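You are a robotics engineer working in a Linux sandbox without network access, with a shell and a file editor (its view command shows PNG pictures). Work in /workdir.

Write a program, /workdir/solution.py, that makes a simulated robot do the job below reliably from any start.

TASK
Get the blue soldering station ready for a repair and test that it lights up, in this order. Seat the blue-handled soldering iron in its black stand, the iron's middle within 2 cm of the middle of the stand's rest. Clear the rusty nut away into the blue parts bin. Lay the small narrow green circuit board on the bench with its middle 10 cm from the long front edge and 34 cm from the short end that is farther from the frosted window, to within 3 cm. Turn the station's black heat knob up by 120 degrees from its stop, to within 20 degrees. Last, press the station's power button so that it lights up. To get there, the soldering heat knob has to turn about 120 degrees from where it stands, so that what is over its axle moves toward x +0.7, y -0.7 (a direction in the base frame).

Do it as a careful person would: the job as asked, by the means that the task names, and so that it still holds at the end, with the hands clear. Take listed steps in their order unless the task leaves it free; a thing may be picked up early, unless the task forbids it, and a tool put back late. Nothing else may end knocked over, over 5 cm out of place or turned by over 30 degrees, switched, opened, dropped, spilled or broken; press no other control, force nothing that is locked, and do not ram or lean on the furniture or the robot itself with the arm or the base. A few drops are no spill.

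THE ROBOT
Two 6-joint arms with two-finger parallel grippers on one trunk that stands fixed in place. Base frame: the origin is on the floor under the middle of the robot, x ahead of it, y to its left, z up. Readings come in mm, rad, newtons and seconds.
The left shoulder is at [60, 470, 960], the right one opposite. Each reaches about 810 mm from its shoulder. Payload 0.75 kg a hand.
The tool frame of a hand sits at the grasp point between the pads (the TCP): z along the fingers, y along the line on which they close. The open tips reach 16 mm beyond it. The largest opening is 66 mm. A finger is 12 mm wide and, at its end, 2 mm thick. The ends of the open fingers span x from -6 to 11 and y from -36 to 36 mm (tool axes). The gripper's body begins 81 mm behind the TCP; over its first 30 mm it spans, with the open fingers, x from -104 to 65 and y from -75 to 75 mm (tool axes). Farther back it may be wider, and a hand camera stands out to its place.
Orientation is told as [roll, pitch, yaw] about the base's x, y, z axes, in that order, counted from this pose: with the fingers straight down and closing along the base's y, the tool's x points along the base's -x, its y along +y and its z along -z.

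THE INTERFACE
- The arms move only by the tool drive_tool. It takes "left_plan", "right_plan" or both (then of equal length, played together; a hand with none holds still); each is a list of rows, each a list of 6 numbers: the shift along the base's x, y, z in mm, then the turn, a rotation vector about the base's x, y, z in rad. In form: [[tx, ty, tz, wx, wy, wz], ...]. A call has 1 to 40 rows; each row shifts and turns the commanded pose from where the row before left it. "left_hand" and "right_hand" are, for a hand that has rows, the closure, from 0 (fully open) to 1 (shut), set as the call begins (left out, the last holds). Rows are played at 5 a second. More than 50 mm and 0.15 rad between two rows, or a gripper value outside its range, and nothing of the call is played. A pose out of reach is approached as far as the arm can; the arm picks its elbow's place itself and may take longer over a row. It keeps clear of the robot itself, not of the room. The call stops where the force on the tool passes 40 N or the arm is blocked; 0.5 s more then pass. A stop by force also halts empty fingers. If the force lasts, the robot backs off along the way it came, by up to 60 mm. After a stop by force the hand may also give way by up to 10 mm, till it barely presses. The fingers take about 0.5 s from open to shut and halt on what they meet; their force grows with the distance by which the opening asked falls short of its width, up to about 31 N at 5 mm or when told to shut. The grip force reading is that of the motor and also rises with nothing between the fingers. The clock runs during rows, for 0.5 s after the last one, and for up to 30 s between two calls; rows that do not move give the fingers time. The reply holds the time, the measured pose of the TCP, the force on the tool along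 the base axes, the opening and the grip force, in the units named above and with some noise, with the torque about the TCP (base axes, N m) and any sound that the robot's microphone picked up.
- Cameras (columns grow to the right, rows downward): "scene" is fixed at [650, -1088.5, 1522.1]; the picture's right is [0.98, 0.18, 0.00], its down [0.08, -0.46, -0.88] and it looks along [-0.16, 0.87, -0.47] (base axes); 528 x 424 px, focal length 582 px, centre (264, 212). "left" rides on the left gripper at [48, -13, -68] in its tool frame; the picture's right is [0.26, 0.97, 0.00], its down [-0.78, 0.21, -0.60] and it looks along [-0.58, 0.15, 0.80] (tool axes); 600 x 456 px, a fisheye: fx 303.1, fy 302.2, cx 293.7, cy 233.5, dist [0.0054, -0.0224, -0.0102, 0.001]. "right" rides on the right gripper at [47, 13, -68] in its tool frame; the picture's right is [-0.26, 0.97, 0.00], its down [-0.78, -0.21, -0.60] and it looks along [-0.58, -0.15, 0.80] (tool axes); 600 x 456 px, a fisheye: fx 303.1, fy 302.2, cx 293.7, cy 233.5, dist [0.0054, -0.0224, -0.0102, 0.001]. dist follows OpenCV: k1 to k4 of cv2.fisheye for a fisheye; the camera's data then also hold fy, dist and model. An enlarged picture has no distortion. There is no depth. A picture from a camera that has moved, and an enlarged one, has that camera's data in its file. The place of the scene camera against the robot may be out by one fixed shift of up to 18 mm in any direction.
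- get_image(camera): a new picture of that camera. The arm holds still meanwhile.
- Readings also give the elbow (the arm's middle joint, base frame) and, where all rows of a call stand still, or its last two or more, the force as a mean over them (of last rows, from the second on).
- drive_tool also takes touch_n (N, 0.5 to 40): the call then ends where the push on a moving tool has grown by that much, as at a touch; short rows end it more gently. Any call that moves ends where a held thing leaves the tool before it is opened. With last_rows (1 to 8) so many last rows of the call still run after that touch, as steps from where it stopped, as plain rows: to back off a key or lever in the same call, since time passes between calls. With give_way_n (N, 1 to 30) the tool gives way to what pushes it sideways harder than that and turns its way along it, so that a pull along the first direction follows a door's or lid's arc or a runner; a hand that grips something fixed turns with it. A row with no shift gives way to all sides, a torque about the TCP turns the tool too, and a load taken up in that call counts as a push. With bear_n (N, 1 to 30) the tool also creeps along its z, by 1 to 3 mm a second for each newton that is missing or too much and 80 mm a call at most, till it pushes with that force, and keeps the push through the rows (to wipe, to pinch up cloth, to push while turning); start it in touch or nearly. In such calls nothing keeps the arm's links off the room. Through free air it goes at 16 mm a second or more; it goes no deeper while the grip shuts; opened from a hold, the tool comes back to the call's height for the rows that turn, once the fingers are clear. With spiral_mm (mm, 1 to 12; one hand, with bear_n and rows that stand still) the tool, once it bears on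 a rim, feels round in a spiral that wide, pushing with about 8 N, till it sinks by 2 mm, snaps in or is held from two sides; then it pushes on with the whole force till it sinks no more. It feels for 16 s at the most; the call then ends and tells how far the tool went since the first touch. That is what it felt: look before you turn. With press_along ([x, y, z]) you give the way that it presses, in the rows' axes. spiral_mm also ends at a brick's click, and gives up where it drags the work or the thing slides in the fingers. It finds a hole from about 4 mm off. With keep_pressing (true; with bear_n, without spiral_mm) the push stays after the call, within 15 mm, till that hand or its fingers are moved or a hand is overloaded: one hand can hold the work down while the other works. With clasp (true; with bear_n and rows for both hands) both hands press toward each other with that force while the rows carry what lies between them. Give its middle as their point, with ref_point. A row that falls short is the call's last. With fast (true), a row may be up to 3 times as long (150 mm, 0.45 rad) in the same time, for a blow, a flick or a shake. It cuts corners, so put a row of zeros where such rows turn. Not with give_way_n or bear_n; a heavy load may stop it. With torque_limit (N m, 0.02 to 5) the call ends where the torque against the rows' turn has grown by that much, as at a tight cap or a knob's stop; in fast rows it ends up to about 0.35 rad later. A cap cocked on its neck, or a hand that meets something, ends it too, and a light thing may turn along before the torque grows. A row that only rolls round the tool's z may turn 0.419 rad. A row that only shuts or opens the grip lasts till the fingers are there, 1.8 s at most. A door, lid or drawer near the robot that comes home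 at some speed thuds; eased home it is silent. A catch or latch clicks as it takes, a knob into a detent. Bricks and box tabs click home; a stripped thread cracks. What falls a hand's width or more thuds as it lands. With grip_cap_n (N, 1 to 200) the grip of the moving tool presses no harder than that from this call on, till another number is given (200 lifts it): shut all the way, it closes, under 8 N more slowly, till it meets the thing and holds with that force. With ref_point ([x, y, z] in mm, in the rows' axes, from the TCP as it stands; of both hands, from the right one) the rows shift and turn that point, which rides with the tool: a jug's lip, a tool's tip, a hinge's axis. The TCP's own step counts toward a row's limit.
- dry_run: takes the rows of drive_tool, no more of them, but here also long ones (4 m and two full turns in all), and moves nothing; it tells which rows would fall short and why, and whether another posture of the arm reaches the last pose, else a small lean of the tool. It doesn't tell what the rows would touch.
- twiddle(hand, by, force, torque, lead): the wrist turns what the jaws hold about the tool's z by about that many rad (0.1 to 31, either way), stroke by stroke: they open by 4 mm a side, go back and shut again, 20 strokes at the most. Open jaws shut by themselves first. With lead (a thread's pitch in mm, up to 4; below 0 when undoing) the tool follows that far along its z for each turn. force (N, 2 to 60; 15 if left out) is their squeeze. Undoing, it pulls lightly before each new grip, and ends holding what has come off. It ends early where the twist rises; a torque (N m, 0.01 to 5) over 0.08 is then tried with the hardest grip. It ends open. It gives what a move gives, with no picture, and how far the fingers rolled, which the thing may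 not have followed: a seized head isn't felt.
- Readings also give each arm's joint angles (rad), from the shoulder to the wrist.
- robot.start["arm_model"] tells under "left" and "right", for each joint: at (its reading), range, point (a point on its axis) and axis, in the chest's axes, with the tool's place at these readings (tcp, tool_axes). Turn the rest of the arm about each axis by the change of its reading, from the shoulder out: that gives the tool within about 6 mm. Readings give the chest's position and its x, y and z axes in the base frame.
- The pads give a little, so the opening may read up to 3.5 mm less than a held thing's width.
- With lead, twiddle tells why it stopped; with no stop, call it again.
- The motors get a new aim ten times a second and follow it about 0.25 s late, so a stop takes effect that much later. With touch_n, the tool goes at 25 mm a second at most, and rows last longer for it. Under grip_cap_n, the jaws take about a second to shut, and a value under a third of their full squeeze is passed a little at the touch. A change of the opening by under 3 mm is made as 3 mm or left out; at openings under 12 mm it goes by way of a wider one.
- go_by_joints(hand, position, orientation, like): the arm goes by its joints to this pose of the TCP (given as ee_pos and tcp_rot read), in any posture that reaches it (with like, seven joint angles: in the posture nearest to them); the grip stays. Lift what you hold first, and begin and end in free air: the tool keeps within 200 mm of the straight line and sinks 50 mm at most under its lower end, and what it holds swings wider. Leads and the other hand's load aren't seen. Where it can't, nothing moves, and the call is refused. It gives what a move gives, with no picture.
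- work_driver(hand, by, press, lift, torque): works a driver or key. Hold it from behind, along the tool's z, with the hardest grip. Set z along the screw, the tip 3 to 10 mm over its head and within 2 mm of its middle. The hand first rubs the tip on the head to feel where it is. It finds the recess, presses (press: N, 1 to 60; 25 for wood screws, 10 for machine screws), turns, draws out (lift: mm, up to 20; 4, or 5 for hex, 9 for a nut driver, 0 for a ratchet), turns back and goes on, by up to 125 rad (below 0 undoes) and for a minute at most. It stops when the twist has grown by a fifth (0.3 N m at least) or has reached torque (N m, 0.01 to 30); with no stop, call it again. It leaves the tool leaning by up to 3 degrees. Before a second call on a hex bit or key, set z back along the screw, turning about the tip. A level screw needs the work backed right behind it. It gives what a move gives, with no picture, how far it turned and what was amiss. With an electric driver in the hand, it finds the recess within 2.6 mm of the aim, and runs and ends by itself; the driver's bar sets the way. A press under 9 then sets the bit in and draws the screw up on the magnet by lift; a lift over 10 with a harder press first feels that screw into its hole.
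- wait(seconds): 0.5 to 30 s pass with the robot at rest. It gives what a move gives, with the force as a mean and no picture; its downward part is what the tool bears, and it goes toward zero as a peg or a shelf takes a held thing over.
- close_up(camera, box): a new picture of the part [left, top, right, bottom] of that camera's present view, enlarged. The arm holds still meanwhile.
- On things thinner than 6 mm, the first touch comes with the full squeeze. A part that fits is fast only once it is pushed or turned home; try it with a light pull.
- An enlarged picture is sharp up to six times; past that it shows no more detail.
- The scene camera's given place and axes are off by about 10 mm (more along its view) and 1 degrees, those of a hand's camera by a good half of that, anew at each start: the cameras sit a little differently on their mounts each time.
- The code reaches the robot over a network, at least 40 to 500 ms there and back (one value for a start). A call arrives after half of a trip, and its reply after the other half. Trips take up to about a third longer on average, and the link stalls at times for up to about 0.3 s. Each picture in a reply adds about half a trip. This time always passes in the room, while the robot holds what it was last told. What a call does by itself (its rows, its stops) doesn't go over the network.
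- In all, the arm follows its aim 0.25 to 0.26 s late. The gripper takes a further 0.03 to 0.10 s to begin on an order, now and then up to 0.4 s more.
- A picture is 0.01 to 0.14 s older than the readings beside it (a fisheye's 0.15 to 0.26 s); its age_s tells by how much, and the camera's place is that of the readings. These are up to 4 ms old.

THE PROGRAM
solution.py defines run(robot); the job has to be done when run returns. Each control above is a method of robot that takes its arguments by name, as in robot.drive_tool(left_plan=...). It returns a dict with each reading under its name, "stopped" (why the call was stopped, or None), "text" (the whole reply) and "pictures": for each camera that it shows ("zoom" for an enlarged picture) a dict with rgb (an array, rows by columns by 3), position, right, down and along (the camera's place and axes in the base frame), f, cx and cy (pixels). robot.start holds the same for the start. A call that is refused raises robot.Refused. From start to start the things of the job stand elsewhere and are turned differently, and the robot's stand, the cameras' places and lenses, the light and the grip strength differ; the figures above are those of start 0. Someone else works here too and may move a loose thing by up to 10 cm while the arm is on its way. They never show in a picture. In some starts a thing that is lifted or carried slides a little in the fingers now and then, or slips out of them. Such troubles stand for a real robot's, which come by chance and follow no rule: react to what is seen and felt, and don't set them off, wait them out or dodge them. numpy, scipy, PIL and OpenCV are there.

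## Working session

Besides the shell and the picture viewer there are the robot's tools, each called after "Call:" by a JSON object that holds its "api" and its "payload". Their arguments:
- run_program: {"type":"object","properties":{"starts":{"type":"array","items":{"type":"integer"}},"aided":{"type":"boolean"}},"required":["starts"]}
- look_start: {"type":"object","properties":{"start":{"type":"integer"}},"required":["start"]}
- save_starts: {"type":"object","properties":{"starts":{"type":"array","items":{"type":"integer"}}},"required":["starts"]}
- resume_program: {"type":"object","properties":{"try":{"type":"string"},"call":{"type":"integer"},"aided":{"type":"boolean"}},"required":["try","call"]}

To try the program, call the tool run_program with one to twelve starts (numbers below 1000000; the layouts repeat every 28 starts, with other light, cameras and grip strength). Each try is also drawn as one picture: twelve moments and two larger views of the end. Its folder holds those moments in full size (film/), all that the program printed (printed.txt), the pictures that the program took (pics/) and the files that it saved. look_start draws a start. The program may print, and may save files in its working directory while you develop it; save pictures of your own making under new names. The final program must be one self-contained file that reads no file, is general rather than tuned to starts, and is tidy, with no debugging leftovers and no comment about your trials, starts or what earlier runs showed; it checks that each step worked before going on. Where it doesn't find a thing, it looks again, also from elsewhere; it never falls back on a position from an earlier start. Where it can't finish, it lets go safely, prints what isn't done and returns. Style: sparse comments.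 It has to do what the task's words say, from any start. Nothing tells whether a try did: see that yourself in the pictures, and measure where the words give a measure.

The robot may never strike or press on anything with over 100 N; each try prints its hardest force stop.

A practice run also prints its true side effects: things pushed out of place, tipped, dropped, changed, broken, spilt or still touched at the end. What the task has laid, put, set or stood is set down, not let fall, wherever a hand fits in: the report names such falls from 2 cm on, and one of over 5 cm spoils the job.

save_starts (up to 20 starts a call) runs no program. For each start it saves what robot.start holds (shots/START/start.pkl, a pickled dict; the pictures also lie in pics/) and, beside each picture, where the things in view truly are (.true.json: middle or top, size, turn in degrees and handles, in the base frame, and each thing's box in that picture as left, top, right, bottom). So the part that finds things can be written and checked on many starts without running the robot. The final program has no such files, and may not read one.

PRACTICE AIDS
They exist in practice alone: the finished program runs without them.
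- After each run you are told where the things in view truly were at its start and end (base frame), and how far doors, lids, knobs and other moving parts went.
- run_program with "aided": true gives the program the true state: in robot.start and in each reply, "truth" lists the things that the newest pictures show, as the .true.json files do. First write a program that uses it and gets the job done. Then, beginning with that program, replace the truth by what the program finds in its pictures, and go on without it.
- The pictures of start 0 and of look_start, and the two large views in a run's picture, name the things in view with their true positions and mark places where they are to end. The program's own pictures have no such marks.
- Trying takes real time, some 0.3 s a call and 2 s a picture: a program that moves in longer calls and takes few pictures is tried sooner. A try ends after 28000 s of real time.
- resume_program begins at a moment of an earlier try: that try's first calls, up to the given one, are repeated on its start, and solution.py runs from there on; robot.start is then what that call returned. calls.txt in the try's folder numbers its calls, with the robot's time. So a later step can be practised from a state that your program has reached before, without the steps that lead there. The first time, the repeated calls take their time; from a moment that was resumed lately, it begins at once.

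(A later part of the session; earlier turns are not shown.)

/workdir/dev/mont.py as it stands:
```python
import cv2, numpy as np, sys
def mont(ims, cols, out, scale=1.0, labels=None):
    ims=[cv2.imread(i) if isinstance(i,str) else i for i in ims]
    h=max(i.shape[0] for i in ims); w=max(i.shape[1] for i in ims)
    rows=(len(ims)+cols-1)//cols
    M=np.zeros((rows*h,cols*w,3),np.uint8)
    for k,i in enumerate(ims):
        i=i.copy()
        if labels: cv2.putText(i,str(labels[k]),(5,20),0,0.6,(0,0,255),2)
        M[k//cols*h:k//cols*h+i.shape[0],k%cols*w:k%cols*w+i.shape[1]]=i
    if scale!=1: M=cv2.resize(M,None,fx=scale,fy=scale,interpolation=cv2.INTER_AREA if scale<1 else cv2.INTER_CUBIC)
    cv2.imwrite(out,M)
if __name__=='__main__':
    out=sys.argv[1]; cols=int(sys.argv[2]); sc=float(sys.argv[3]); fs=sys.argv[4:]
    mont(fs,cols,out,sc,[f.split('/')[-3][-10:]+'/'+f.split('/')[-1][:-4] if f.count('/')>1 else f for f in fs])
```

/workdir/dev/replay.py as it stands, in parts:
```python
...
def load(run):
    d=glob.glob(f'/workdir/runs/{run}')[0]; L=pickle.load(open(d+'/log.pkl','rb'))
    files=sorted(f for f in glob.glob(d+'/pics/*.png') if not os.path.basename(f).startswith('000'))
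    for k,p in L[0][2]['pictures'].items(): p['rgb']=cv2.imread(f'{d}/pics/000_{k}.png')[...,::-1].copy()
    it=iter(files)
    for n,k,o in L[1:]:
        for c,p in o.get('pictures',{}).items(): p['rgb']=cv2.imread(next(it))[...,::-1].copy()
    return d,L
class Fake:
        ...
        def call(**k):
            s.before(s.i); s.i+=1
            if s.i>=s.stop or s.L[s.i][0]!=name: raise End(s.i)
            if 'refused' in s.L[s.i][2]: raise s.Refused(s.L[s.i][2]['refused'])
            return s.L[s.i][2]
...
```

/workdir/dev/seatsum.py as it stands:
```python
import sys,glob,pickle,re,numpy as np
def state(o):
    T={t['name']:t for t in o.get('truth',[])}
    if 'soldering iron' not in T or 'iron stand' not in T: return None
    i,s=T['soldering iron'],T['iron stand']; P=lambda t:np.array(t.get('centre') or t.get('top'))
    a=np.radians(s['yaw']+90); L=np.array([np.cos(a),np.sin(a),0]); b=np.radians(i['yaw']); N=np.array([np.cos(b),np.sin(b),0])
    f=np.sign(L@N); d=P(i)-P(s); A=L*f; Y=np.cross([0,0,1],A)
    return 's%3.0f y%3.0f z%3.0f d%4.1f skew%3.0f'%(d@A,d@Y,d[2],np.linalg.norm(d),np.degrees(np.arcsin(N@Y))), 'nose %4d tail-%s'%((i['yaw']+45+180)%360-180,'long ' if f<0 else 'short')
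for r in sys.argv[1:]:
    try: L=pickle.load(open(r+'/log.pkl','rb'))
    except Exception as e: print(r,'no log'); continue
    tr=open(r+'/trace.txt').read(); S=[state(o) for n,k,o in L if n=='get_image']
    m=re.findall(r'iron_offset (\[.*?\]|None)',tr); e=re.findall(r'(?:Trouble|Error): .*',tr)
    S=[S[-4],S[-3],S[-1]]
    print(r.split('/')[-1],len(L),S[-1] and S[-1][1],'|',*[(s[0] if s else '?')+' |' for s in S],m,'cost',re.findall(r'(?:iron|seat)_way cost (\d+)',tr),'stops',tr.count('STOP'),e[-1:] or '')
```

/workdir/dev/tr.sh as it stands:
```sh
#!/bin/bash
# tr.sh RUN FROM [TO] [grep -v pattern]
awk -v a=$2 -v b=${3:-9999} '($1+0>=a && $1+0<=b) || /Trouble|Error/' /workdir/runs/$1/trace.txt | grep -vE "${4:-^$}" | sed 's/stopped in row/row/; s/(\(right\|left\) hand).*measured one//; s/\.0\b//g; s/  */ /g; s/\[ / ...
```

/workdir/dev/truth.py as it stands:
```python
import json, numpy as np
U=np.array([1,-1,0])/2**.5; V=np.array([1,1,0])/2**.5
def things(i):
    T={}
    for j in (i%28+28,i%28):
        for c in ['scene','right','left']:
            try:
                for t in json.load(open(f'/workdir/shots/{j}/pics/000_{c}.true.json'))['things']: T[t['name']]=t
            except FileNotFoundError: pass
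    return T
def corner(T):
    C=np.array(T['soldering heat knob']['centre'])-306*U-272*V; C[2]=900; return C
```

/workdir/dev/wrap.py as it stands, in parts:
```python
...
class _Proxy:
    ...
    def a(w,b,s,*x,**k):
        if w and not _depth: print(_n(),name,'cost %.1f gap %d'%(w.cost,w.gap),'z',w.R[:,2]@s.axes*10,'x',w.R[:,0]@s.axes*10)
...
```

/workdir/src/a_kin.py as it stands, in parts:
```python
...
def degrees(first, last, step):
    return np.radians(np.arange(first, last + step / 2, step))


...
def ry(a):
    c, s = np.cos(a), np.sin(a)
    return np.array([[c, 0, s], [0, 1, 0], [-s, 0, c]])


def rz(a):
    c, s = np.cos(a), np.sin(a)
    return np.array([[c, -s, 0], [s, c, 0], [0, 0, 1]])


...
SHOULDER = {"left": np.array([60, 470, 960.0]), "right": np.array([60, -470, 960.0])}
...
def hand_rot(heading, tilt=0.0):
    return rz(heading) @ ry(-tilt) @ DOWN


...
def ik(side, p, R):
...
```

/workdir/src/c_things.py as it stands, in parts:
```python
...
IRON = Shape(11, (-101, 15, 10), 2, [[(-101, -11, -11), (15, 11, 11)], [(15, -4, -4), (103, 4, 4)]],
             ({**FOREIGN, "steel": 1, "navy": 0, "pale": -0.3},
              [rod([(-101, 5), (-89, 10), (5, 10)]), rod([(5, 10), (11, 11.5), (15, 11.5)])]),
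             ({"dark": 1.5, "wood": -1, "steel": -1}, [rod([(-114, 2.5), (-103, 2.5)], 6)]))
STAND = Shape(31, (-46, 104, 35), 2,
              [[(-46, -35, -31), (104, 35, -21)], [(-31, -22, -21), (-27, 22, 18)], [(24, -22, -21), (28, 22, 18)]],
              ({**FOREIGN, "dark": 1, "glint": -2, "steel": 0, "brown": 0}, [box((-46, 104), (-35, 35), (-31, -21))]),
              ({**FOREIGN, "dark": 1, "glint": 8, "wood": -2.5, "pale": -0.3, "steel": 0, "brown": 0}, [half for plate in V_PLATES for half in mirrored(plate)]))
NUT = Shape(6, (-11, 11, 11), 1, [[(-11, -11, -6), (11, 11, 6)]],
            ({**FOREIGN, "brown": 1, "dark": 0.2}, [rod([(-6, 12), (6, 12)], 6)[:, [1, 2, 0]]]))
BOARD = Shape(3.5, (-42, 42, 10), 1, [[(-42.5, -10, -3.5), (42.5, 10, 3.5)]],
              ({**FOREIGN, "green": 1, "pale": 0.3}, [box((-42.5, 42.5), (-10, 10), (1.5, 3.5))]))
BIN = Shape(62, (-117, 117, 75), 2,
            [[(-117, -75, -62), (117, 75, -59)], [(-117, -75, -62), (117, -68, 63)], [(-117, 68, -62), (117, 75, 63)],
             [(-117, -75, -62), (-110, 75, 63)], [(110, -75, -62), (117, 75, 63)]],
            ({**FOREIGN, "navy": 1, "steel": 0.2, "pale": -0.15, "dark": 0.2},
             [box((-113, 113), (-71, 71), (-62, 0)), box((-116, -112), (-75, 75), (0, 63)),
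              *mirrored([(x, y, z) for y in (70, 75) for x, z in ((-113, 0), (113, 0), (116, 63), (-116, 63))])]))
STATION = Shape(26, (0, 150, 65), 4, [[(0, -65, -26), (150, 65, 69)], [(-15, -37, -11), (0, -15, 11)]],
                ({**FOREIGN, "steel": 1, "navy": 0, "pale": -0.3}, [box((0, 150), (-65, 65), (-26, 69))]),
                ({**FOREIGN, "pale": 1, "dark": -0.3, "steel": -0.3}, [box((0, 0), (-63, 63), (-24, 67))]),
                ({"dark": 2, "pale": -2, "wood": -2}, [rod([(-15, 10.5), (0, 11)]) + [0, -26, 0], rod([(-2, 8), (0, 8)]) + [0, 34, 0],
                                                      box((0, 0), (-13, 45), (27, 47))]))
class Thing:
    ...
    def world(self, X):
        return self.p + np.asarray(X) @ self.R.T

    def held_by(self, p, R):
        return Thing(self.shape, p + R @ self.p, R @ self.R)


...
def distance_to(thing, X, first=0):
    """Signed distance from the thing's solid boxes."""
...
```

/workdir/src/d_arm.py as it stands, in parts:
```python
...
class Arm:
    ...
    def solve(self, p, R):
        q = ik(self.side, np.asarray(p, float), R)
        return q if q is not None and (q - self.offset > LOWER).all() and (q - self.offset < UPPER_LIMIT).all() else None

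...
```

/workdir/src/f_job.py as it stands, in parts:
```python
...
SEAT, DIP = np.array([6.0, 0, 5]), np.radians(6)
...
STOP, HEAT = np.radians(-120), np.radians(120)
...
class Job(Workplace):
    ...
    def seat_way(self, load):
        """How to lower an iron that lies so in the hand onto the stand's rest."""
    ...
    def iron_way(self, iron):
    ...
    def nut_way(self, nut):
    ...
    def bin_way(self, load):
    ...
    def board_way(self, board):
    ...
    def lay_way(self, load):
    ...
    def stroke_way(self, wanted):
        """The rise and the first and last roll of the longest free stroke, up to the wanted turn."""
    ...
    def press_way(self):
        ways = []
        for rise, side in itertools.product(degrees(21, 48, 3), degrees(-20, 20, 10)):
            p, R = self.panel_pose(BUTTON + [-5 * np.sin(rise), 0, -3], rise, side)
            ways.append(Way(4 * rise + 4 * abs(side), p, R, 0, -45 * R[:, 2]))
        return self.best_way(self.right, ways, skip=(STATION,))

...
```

```bash
cd /workdir && dev/tr.sh 015_start12 17 32 'locate' | cut -c1-125; echo; dev/tr.sh 015_start8 12 32 'locate' | cut -c1-125; echo; dev/tr.sh 015_start19 17 30 'locate' | cut -c1-125
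```

```text
17 gap 0 -> 16.8 27.3
17 seat_way cost 4.7 gap 36 z [0.7 1.1 -9.9] x [-1.2 9.9 1. ]
18 move right 32 calls 1 at [527. -154. 987.] err [-0.7 0.3 -0.5] F [-23. -17. -8.] gap 16.8 
19 TRUTH ldering iron [524, -160, 980] -128 [957, 1003] iron stand [529, -154, 931] -39 
19 load iron was [-4.9 0. 5.8] now [-5.6 -0. 7.2] turn [-0. -6.9 0. ] q 0.96 
20 move right 11 calls 1 at [431. -100. 1081.] err [0.7 -0.4 -3.1] F [23. 21. 10.] gap 16.8 
21 TRUTH ldering iron [431, -105, 1074] -117 [1043, 1105] iron stand [529, -154, 931] -39 
21 load iron was [-5.6 -0. 7.2] now [-15.8 -0. 14.5] turn [-0. 2.9 0. ] q 0.98 
21 find stand True [214.8 120.9 31. ] yaw 96 q 1.09 seen 1.00 moved [1.8 -2.3 0. ]
21 seat_way cost 14.1 gap 36 z [0.6 1.8 -9.8] x [-1.1 9.8 1.7]
22 move right 11 calls 1 at [532. -150. 997.] err [-0.2 -0. -1. ] F [-23. -16. -8.] gap 16.8 
23 TRUTH ldering iron [531, -154, 990] -129 [961, 1020] iron stand [529, -154, 931] -39 
23 load iron was [-15.8 -0. 14.5] now [-18.2 -0. 15.2] turn [-0. 6.3 0. ] q 0.95 
23 seat_way cost 40.2 gap 36 z [2.7 -0.3 -9.6] x [1.2 -9.9 0.6]
25 move right 44 calls 2 at [519. -161. 996.] err [-0. 1.5 -0.9] F [-13. -11. -5.] gap 16.8 
26 TRUTH ldering iron [526, -156, 989] 52 [970, 1009] iron stand [529, -154, 931] -39 
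26 load iron was [-18.2 -0. 15.2] now [-14.2 -0. 12.9] turn [0. -5.7 0. ] q 0.98 
26 seat_way cost 12 gap 36 z [0.6 1.7 -9.8] x [-1.1 9.8 1.6]
28 move right 44 calls 2 at [531. -151. 994.] err [-0.4 0.1 -2.4] F [2. 2. -7.] gap 16.8 
29 TRUTH ldering iron [528, -157, 984] -129 [955, 1013] iron stand [529, -154, 931] -39 
29 load iron was [-14.2 -0. 12.9] now [-12.1 -0. 13.2] turn [0. 9.2 -0. ] q 0.86 
29 seat_way cost 31.2 gap 36 z [0.9 0.1 -10. ] x [1.2 -9.9 0. ]
31 move right 44 calls 2 at [525. -159. 993.] err [0.6 1.3 -1.5] F [-23. -17. -10.] gap 16.8 
32 TRUTH ldering iron [531, -153, 984] 52 [966, 1003] iron stand [529, -154, 931] -39 
32 load iron was [-12.1 -0. 13.2] now [-18.7 -0. 17.7] turn [-0. -6.9 0. ] q 0.97 
32 seat_way cost 21.4 gap 36 z [0.7 1.3 -9.9] x [-1.1 9.9 1.2]
 raise Trouble(f"the {NAMES[arm.load.shape]} cannot be brought over its place")
<run_path>.Trouble: the iron cannot be brought over its place

12 gap 50 -> 50.2 0.1
13 move right 28 calls 1 at [585. -281. 967.] err [0.1 -0.2 5. ] F [4. 0. 6.] gap 50.2 
14 TRUTH ldering iron [597, -289, 911] -45 [893, 929] iron stand [469, -54, 931] 153 
14 find iron True [403.9 29.9 11. ] yaw -2 q 0.70 seen 1.00 moved [0. -1. 0.]
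15 move right 5 calls 1 at [587. -280. 937.] err [0.4 -0.3 1.7] F [1. 1. 5.] gap 50.2 
16 move right 4 calls 1 at [588. -277. 919.] err [0. 1.2 1.4] F [4. 1. 7.] gap 50.2 
17 gap 0 -> 16.7 33
17 seat_way cost 8.4 gap 36 z [2.2 1.7 -9.6] x [3.1 -9.5 -1. ]
18 STOP row 6 [[0.2, 1, 0.3], [3.9, 2.1, 1.1]]
18 move right 29 calls 1 at [588. -276. 975.] err [114.1 -232.5 -13.9] F [4. 2. 1.] gap 0 row 6 
AttributeError: 'NoneType' object has no attribute 'at'

17 gap 0 -> 17.5 33.1
17 seat_way cost 13.5 gap 36 z [-0.7 3.4 -9.4] x [9. 4.3 0.9]
18 move right 27 calls 1 at [486. -23. 985.] err [-0.7 0.8 -1.4] F [-21. -24. -10.] gap 17.5 
19 TRUTH ldering iron [494, -22, 981] -16 [960, 1001] iron stand [487, -20, 931] -106 
19 load iron was [4. 0. 5.7] now [2.8 -0. 15.7] turn [0. -6.9 -0. ] q 0.85 
20 move right 9 calls 1 at [464. -19. 1084.] err [1.1 -0.5 -2. ] F [23. 23. 11.] gap 17.5 
21 TRUTH ldering iron [474, -17, 1082] -7 [1055, 1108] iron stand [487, -20, 931] -106 
21 load iron was [2.8 -0. 15.7] now [1.5 0. 17.7] turn [-0. -1.1 -0. ] q 0.85 
21 find stand True [136.9 180.6 31. ] yaw 34 q 1.22 seen 1.00 moved [1. -1.7 0. ]
21 seat_way cost 14.7 gap 36 z [0.3 4. -9.1] x [8.7 4.4 2.2]
22 move right 8 calls 1 at [485. -30. 995.] err [-0.1 -1.1 -2. ] F [3. 3. 5.] gap 17.5 
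23 TRUTH ldering iron [493, -29, 991] -15 [974, 1009] iron stand [487, -20, 931] -106 
23 load iron was [1.5 0. 17.7] now [1.5 0. 17.7] turn [0. -0. 0.] q 0.84 
24 move right 3 calls 1 at [485. -30. 972.] err [0.4 -0.3 -0.6] F [13. 12. 5.] gap 17.5 
25 move right 6 calls 1 at [485. -29. 952.] err [-0. 0.7 0.7] F [-7. -9. -2.] gap 17.5 
26 move right 5 calls 1 at [492. -31. 952.] err [-1.3 0.5 -0.2] F [-20. -20. -6.] gap 17.5 
27 TRUTH ldering iron [501, -29, 948] -15 [930, 965] iron stand [487, -20, 931] -106 
28 gap 36 -> 36.5 0.1
29 TRUTH ldering iron [504, -25, 942] -16 [921, 963] iron stand [487, -20, 931] -106 
30 move right 6 calls 1 at [480. -42. 993.] err [0.6 0.1 0.1] F [16. 17. 1.] gap 36.5 
```

```bash
cd /workdir && python3 dev/replay.py 015_start12 19 21 23 && cp dev/a.png dev/b1.png && python3 dev/replay.py 015_start19 19 21 23 && cp dev/a.png dev/b2.png && python3 -c "
import cv2,numpy as np
cv2.imwrite('dev/a.png',np.vstack([cv2.imread('dev/b1.png'),cv2.imread('dev/b2.png')]))"
```

```text
(no output)
```

View /workdir/dev/a.png

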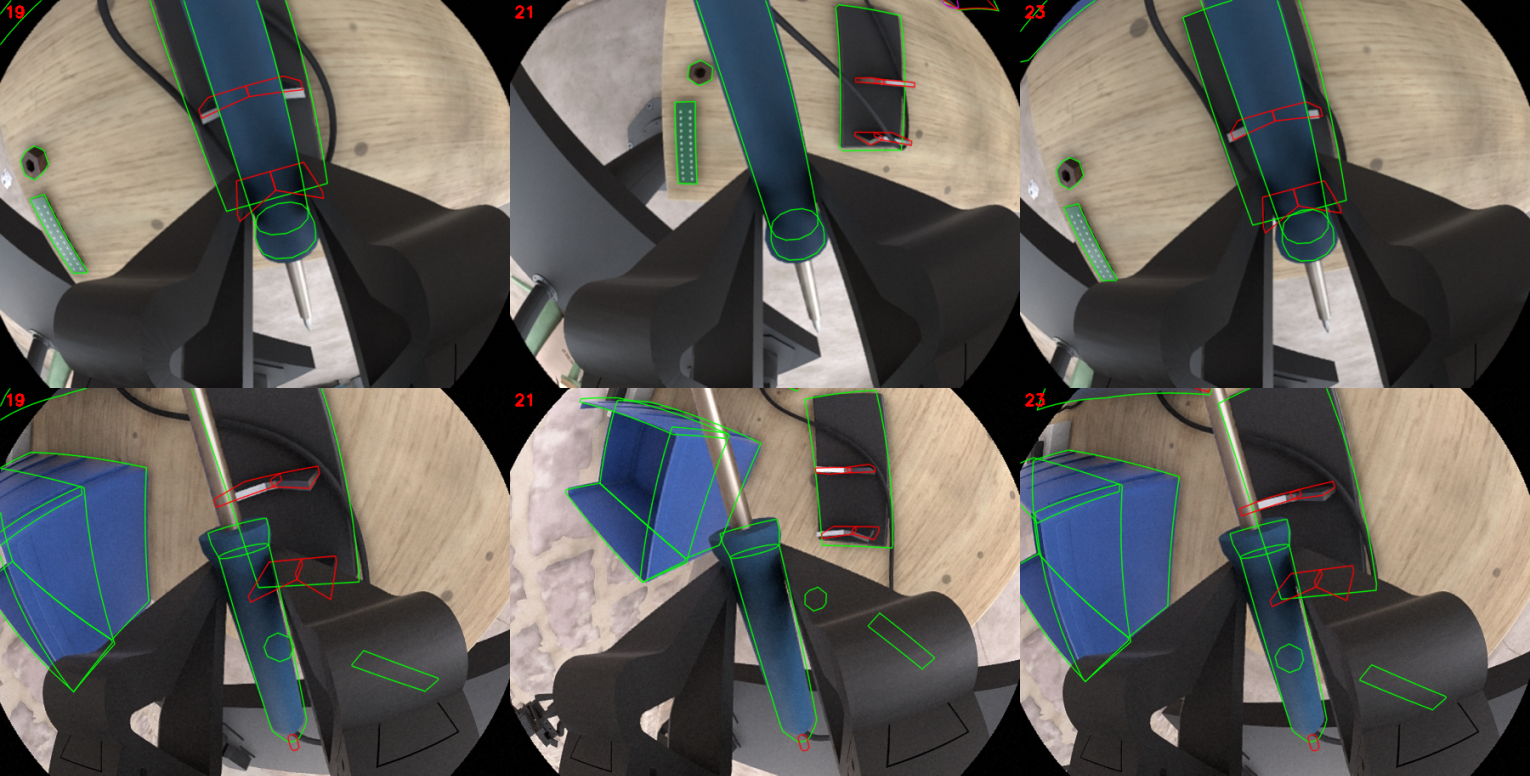

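```bash
cd /workdir && dev/tr.sh 015_start16 17 29 'locate|TRUTH' | cut -c1-125; python3 - <<'E'
import sys,glob,pickle; sys.path.insert(0,'dev')
import mont
def pics(run):
    L=pickle.load(open(f'runs/{run}/log.pkl','rb')); fs=sorted(f for f in glob.glob(f'runs/{run}/pics/*.png') if '/000' not in f)
    return dict(zip([i for i,l in enumerate(L) if l[0] in('get_image','close_up')],fs)),L
P,_=pics('015_start16'); Q,L=pics('015_start8')
print(L[18][2]['text'][:400])
mont.mont([P[21],P[27],P[29],P[33],P[35],Q[14]],3,'dev/a.png',0.85,['21','27','29','33','35','s8:14'])
E
cat > dev/pics.py <<'E'
import sys,glob,pickle,os; sys.path.insert(0,'/workdir/dev')
import mont
def pics(run):
    L=pickle.load(open(f'/workdir/runs/{run}/log.pkl','rb')); fs=sorted(f for f in glob.glob(f'/workdir/runs/{run}/pics/*.png') if '/000' not in f)
    return dict(zip([i for i,l in enumerate(L) if i and l[2].get('pictures')],fs)),L
if __name__=='__main__':
    ims=[];lab=[]
    for a in sys.argv[1:]:
        if '_' in a: P,_=pics(a); r=a.split('start')[1]
        else: k=int(a); k=sorted(P)[k] if k<0 else k; ims.append(P[k]); lab.append(f'{r}:{k}')
    mont.mont(ims,min(len(ims),3) if len(ims)<7 else 4,'/workdir/dev/a.png',float(os.environ.get('SC',0.85 if len(ims)<7 else 0.7)),lab)
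E
```

```text
17 gap 0 -> 16.8 24.1
17 seat_way cost 5 gap 36 z [-0.1 1.1 -9.9] x [1.1 -9.9 -1.1]
18 move right 28 calls 1 at [402. -133. 989.] err [0.7 0.7 0.8] F [1. 2. -8.] gap 16.8 
19 load iron was [13.8 0. 5.3] now [12.9 -0. 9.2] turn [0. 6.9 -0. ] q 0.88 
20 move right 11 calls 1 at [467. -222. 1075.] err [1.3 -0.2 -4.7] F [-18. -11. -12.] gap 16.8 
21 load iron was [12.9 -0. 9.2] now [12.2 -0. 7.1] turn [0. -1.7 0. ] q 0.90 
21 find stand True [159.3 86.8 31. ] yaw -86 q 0.96 seen 1.00 moved [-1. -0.1 0. ]
21 seat_way cost 5.5 gap 36 z [-0.2 1.9 -9.8] x [0.7 -9.8 -2. ]
22 move right 11 calls 1 at [398. -135. 990.] err [-0.9 0.2 -0.6] F [14. 14. 2.] gap 16.8 
23 load iron was [12.2 -0. 7.1] now [12.1 -0. 9.7] turn [-0. -0.6 0. ] q 0.91 
24 move right 3 calls 1 at [398. -136. 967.] err [-0.6 -0.4 -1. ] F [2. 1. 6.] gap 16.8 
25 move right 6 calls 1 at [398. -135. 946.] err [-0.6 0.4 -0.5] F [2. 2. 5.] gap 16.8 
26 move right 5 calls 1 at [392. -141. 949.] err [-0.1 1.3 1.1] F [13. 15. 0.] gap 16.8 
28 gap 36 -> 36 0
t: 43.5
left_ee_pos: [299.9, 470.1, 1158.2]
left_tcp_rot: [0.0, 0.007, -0.002]
left_force: [0.2, 1.0, 0.3]
left_torque: [0.04, -0.04, -0.02]
left_finger_gap: 66.1
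left_finger_force: 0.0
left_joint angles: [0.0, -0.337, 0.0, 1.585, 0.0, 1.902, -0.003]
left_elbow: [17.1, 469.8, 1263.0]
right_ee_pos: [587.1, -276.6, 974.6]
right_tcp_rot: [-0.173, 0.049, 2.299]
right_force: [3.9, 2.1, 1.1]
right_torqu
```

View /workdir/dev/a.png

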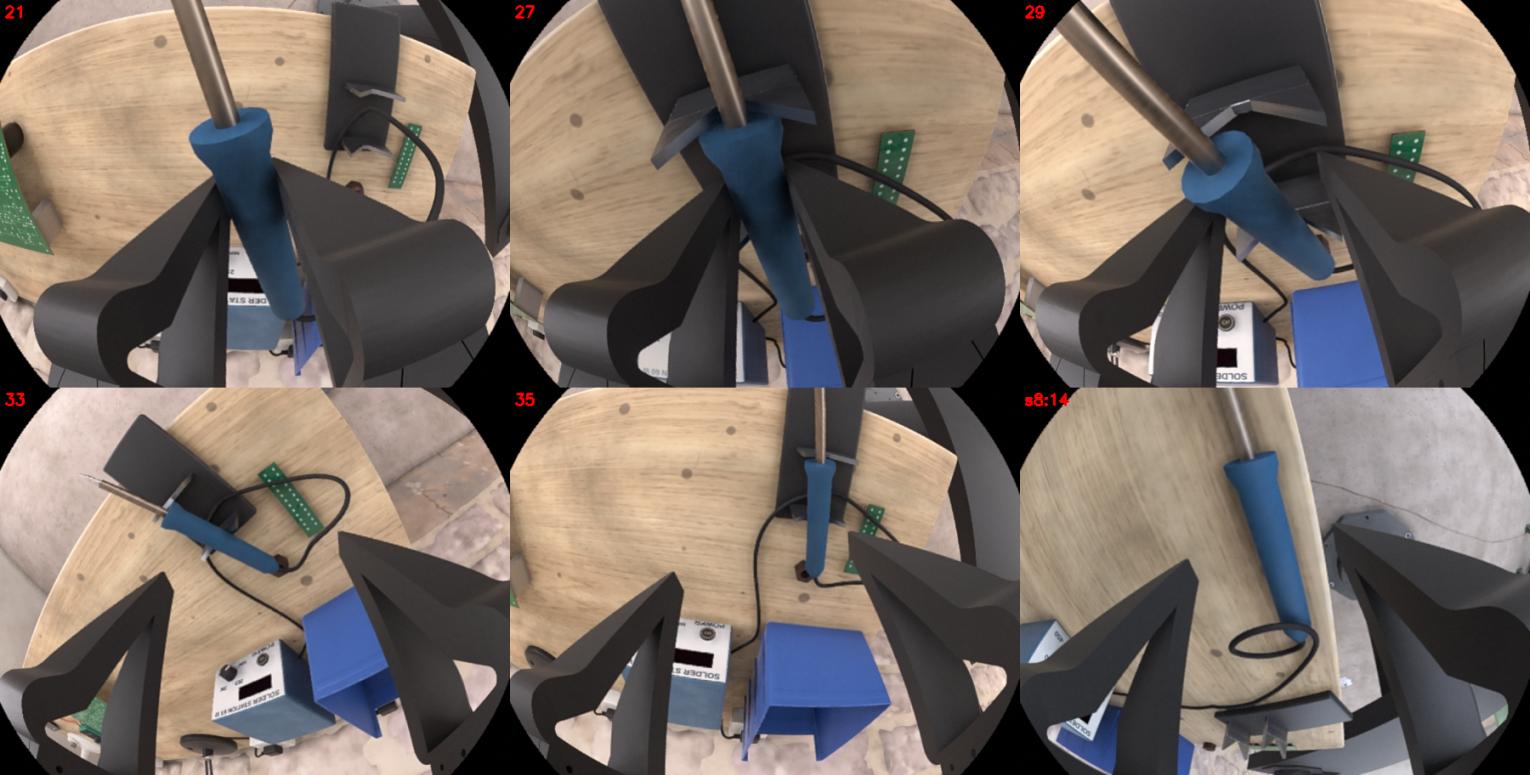

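```bash
cd /workdir
cat > dev/plan.py <<'E'
import sys,glob,pickle,time; sys.path.insert(0,'/workdir/dev')
import truth as TR
exec(''.join(open(f).read() for f in sorted(glob.glob('/workdir/src/*.py'))))
np.set_printoptions(precision=1,suppress=True,linewidth=200)
class Rb: start=pickle.load(open('/workdir/shots/0/start.pkl','rb'))
def job(i):
    T=TR.things(i); j=Job(Rb); j.corner=TR.corner(T); j.axes=rz(-np.pi/4)
    P=lambda n:np.array(T[n].get('centre') or T[n].get('top'),float); Y=lambda n,a=0:rz(np.radians(T[n]['yaw']+a))
    j.things[IRON]=Thing(IRON,P('soldering iron'),Y('soldering iron'))
    j.things[STAND]=Thing(STAND,P('iron stand'),Y('iron stand',90))
    j.things[NUT]=Thing(NUT,P('rusty nut'),Y('rusty nut',30))
    j.things[BOARD]=Thing(BOARD,P('green circuit board'),Y('green circuit board'))
    j.things[BIN]=Thing(BIN,P('salvage bin'),Y('salvage bin',90))
    R=rz(np.pi/4); j.things[STATION]=Thing(STATION,P('soldering heat knob')-R@[-8,-26,0],R)
    for a in (j.left,j.right): a.read=ik(a.side,np.array([350,-200 if a is j.right else 200,1100.]),hand_rot(0))
    return j
def B(j,p): return ((p-j.corner)@j.axes)[:2].round()
def seat_at(j,nose):
    s=j.things[STAND]; L=s.R@rz(0 if s.R[:,0]@nose>0 else np.pi)
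    return Thing(IRON,s.p+L@[11,0,5],L@ry(DIP))
def c(w): return '  -' if w is None else '%3.0f'%w.cost
def tilt(w): return '  ' if w is None else '%2.0f'%np.degrees(np.arccos(-w.R[2,2]))
def held(t,w): return Thing(t.shape,(t.p-w.p)@w.R,w.R.T@t.R)
E
cat > dev/p1.py <<'E'
exec(open('/workdir/dev/plan.py').read())
for i in [int(a) for a in sys.argv[1:]] or range(28):
    j=job(i); t0=time.time(); I=j.things[IRON]; S=j.things[STAND]; sh=SHOULDER['right']
    w=j.iron_way(I); out=f'{i:2d} iron d{np.linalg.norm((I.p-sh)[:2]):.0f} c{c(w)} t{tilt(w)} | stand d{np.linalg.norm((S.p-sh)[:2]):.0f}'
    nose=j.axes@[1,-.8,0]
    if w:
        s=j.seat_way(held(I,w)); out+=f' c{c(s)} t{tilt(s)}'; nose=s.R@held(I,w).R[:,0]
    else: out+='         '
    for sg in (1,-1):
        T=seat_at(j,sg*nose); X=T.world(np.c_[np.linspace(-125,103,40),np.zeros((40,2))])
        out+=' room %3.0f'%min((distance_to(j.things[o],X)-np.where(np.arange(40)<25,10,3)).min() for o in (BIN,STATION))
    j.things[IRON]=seat_at(j,nose)
    N=j.things[NUT]; w=j.nut_way(N); out+=f' | nut d{np.linalg.norm((N.p-SHOULDER["left"])[:2]):.0f} c{c(w)} t{tilt(w)}'
    if w: j.left.load=held(N,w); w=j.bin_way(j.left.load); out+=f' bin c{c(w)}'; j.left.load=None
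    del j.things[NUT]
    D=j.things[BOARD]; w=j.board_way(D); out+=f' | board c{c(w)} t{tilt(w)}'
    if w:
        j.right.load=held(D,w); j.right.read=j.right.solve(w.p,w.R); w=j.lay_way(j.right.load); out+=f' lay c{c(w)}'
        if w: j.things[BOARD]=j.right.load.held_by(w.p,w.R)
        j.right.load=None
    try: w=j.stroke_way(HEAT); out+=f' | knob d{np.linalg.norm((w.p-sh)[:2]):.0f} c{c(w)} {np.degrees(w.stroke).round()}'
    except Trouble: out+=' | knob -'
    w=j.press_way(); out+=f' press c{c(w)} t{tilt(w)}'
    print(out,flush=True)
E
time python3 dev/p1.py
```

```text
 0 iron d541 c 11 t12 | stand d588 c 11 t12 room  72 room  66 | nut d617 c  5 t16 bin c 20 | board c  2 t14 lay c  0 | knob d731 c 14 [30. -5. 30.] press c  8 t57
 1 iron d577 c  2 t 5 | stand d473 c  1 t 8 room 130 room 137 | nut d542 c  0 t 0 bin c  3 | board c  0 t 0 lay c  4 | knob d720 c  8 [ 36. -35.  22.] press c  3 t51
 2 iron d712 c  - t   | stand d484          room  70 room  77 | nut d641 c 11 t32 bin c 14 | board c 10 t 6 lay c  4 | knob d732 c 12 [ 30. -12.  28.] press c  3 t54
 3 iron d450 c  1 t 0 | stand d384 c  1 t 6 room 197 room 204 | nut d567 c  1 t 8 bin c  3 | board c  3 t 0 lay c  0 | knob d624 c  4 [ 54. -42.  48.] press c  3 t42
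 4 iron d585 c  5 t10 | stand d468 c  3 t 6 room  73 room  80 | nut d611 c  3 t16 bin c  6 | board c  0 t 0 lay c  0 | knob d671 c  5 [ 45. -40.  40.] press c  3 t51
 5 iron d524 c  9 t 0 | stand d492 c  9 t12 room  40 room  47 | nut d589 c 10 t33 bin c  7 | board c  4 t 0 lay c  0 | knob d672 c  5 [ 45. -40.  40.] press c  3 t45
 6 iron d667 c 21 t25 | stand d434 c  8 t 8 room  96 room 103 | nut d559 c  0 t 0 bin c  6 | board c  3 t21 lay c  0 | knob d671 c  5 [ 45. -40.  40.] press c  3 t45
 7 iron d463 c  5 t 0 | stand d376 c  5 t 6 room 212 room 205 | nut d598 c  2 t16 bin c  5 | board c  0 t 0 lay c  0 | knob d624 c  4 [ 54. -40.  48.] press c  3 t42
 8 iron d567 c  7 t16 | stand d583 c  4 t18 room  51 room  58 | nut d531 c  3 t24 bin c  5 | board c  3 t14 lay c  1 | knob d768 c 26 [ 33. -35. -15.] press c  6 t60
 9 iron d647 c 12 t23 | stand d427 c  3 t 6 room 108 room 115 | nut d627 c  3 t24 bin c  6 | board c  0 t 0 lay c  0 | knob d672 c  5 [ 45. -40.  40.] press c  3 t45
10 iron d663 c 45 t30 | stand d534 c 16 t 6 room  22 room  29 | nut d569 c  1 t 8 bin c  1 | board c  0 t 0 lay c  0 | knob d672 c  7 [ 45. -22.  40.] press c  3 t45
11 iron d604 c 27 t19 | stand d626 c 20 t19 room   4 room  11 | nut d546 c  0 t 0 bin c  3 | board c  0 t 0 lay c  4 | knob d720 c  8 [ 36. -35.  22.] press c  3 t51
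12 iron d574 c  6 t 5 | stand d566 c  5 t 8 room  45 room  52 | nut d610 c  6 t24 bin c 13 | board c  0 t 0 lay c  8 | knob d732 c 13 [30. -7. 30.] press c 10 t48
13 iron d548 c  3 t 0 | stand d602 c  3 t21 room  28 room  35 | nut d551 c  0 t 0 bin c  9 | board c  2 t14 lay c  0 | knob d720 c 10 [ 36. -30.  35.] press c  6 t54
14 iron d510 c  9 t 0 | stand d488 c  9 t 6 room  58 room  65 | nut d614 c  3 t16 bin c  2 | board c  0 t 0 lay c  0 | knob d672 c  7 [ 45. -22.  42.] press c  3 t45
15 iron d455 c  4 t 0 | stand d446 c  4 t 6 room 147 room 147 | nut d668 c 12 t32 bin c 73 | board c  5 t14 lay c  0 | knob d637 c  5 [ 51. -40.  38.] press c  3 t60
16 iron d487 c  5 t 0 | stand d473 c  6 t 6 room  57 room  64 | nut d663 c 16 t41 bin c  7 | board c  4 t 7 lay c  0 | knob d671 c  5 [ 45. -40.  40.] press c  3 t45
17 iron d431 c 16 t 0 | stand d536 c 16 t 6 room -15 room  -8 | nut d595 c  7 t32 bin c 73 | board c  0 t 0 lay c  0 | knob d638 c  7 [ 48. -12.  42.] press c 63 t66
18 iron d630 c 19 t23 | stand d605 c  7 t18 room  26 room  33 | nut d523 c  0 t 0 bin c 12 | board c  1 t 7 lay c  - | knob d768 c 26 [ 33. -35. -15.] press c  6 t60
19 iron d543 c 14 t12 | stand d620 c 13 t21 room  43 room  36 | nut d538 c  0 t 0 bin c  3 | board c  0 t 0 lay c  4 | knob d720 c  9 [ 36. -30.  33.] press c  5 t48
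20 iron d485 c109 t12 | stand d586 c108 t18 room -13 room  -6 | nut d564 c  7 t32 bin c  6 | board c  0 t 0 lay c  0 | knob d671 c  5 [ 45. -40.  40.] press c  3 t45
21 iron d676 c 39 t31 | stand d562 c 24 t18 room   1 room  -6 | nut d571 c  1 t 8 bin c  6 | board c  0 t 0 lay c  0 | knob d672 c  8 [ 45. -12.  42.] press c  7 t63
22 iron d524 c 15 t 0 | stand d467 c 15 t 6 room  70 room  63 | nut d628 c  6 t24 bin c 11 | board c  0 t 0 lay c  0 | knob d638 c  6 [ 51. -28.  35.] press c  3 t42
23 iron d482 c  6 t 0 | stand d413 c  7 t 6 room 162 room 156 | nut d633 c  3 t24 bin c  2 | board c  3 t21 lay c  1 | knob d624 c  4 [ 54. -48.  48.] press c  3 t42
24 iron d566 c  5 t 5 | stand d413 c  6 t 8 room 226 room 220 | nut d618 c  3 t16 bin c  6 | board c  0 t 0 lay c  0 | knob d672 c  5 [ 45. -40.  40.] press c  3 t45
25 iron d481 c  9 t12 | stand d467 c  7 t 6 room  86 room  93 | nut d581 c  3 t 8 bin c  2 | board c  1 t 7 lay c  0 | knob d671 c  5 [ 45. -40.  40.] press c  3 t45
26 iron d545 c  7 t12 | stand d494 c  6 t 6 room  21 room  28 | nut d646 c 12 t40 bin c 21 | board c  1 t 7 lay c  0 | knob d684 c  7 [ 42. -40.  30.] press c  3 t57
27 iron d517 c  3 t 0 | stand d445 c  3 t 6 room  40 room  47 | nut d660 c 86 t33 bin c 84 | board c  0 t 0 lay c  0 | knob d637 c  5 [ 51. -40.  38.] press c  3 t60
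real	0m52.013s
user	0m51.892s
sys	0m0.245s
```

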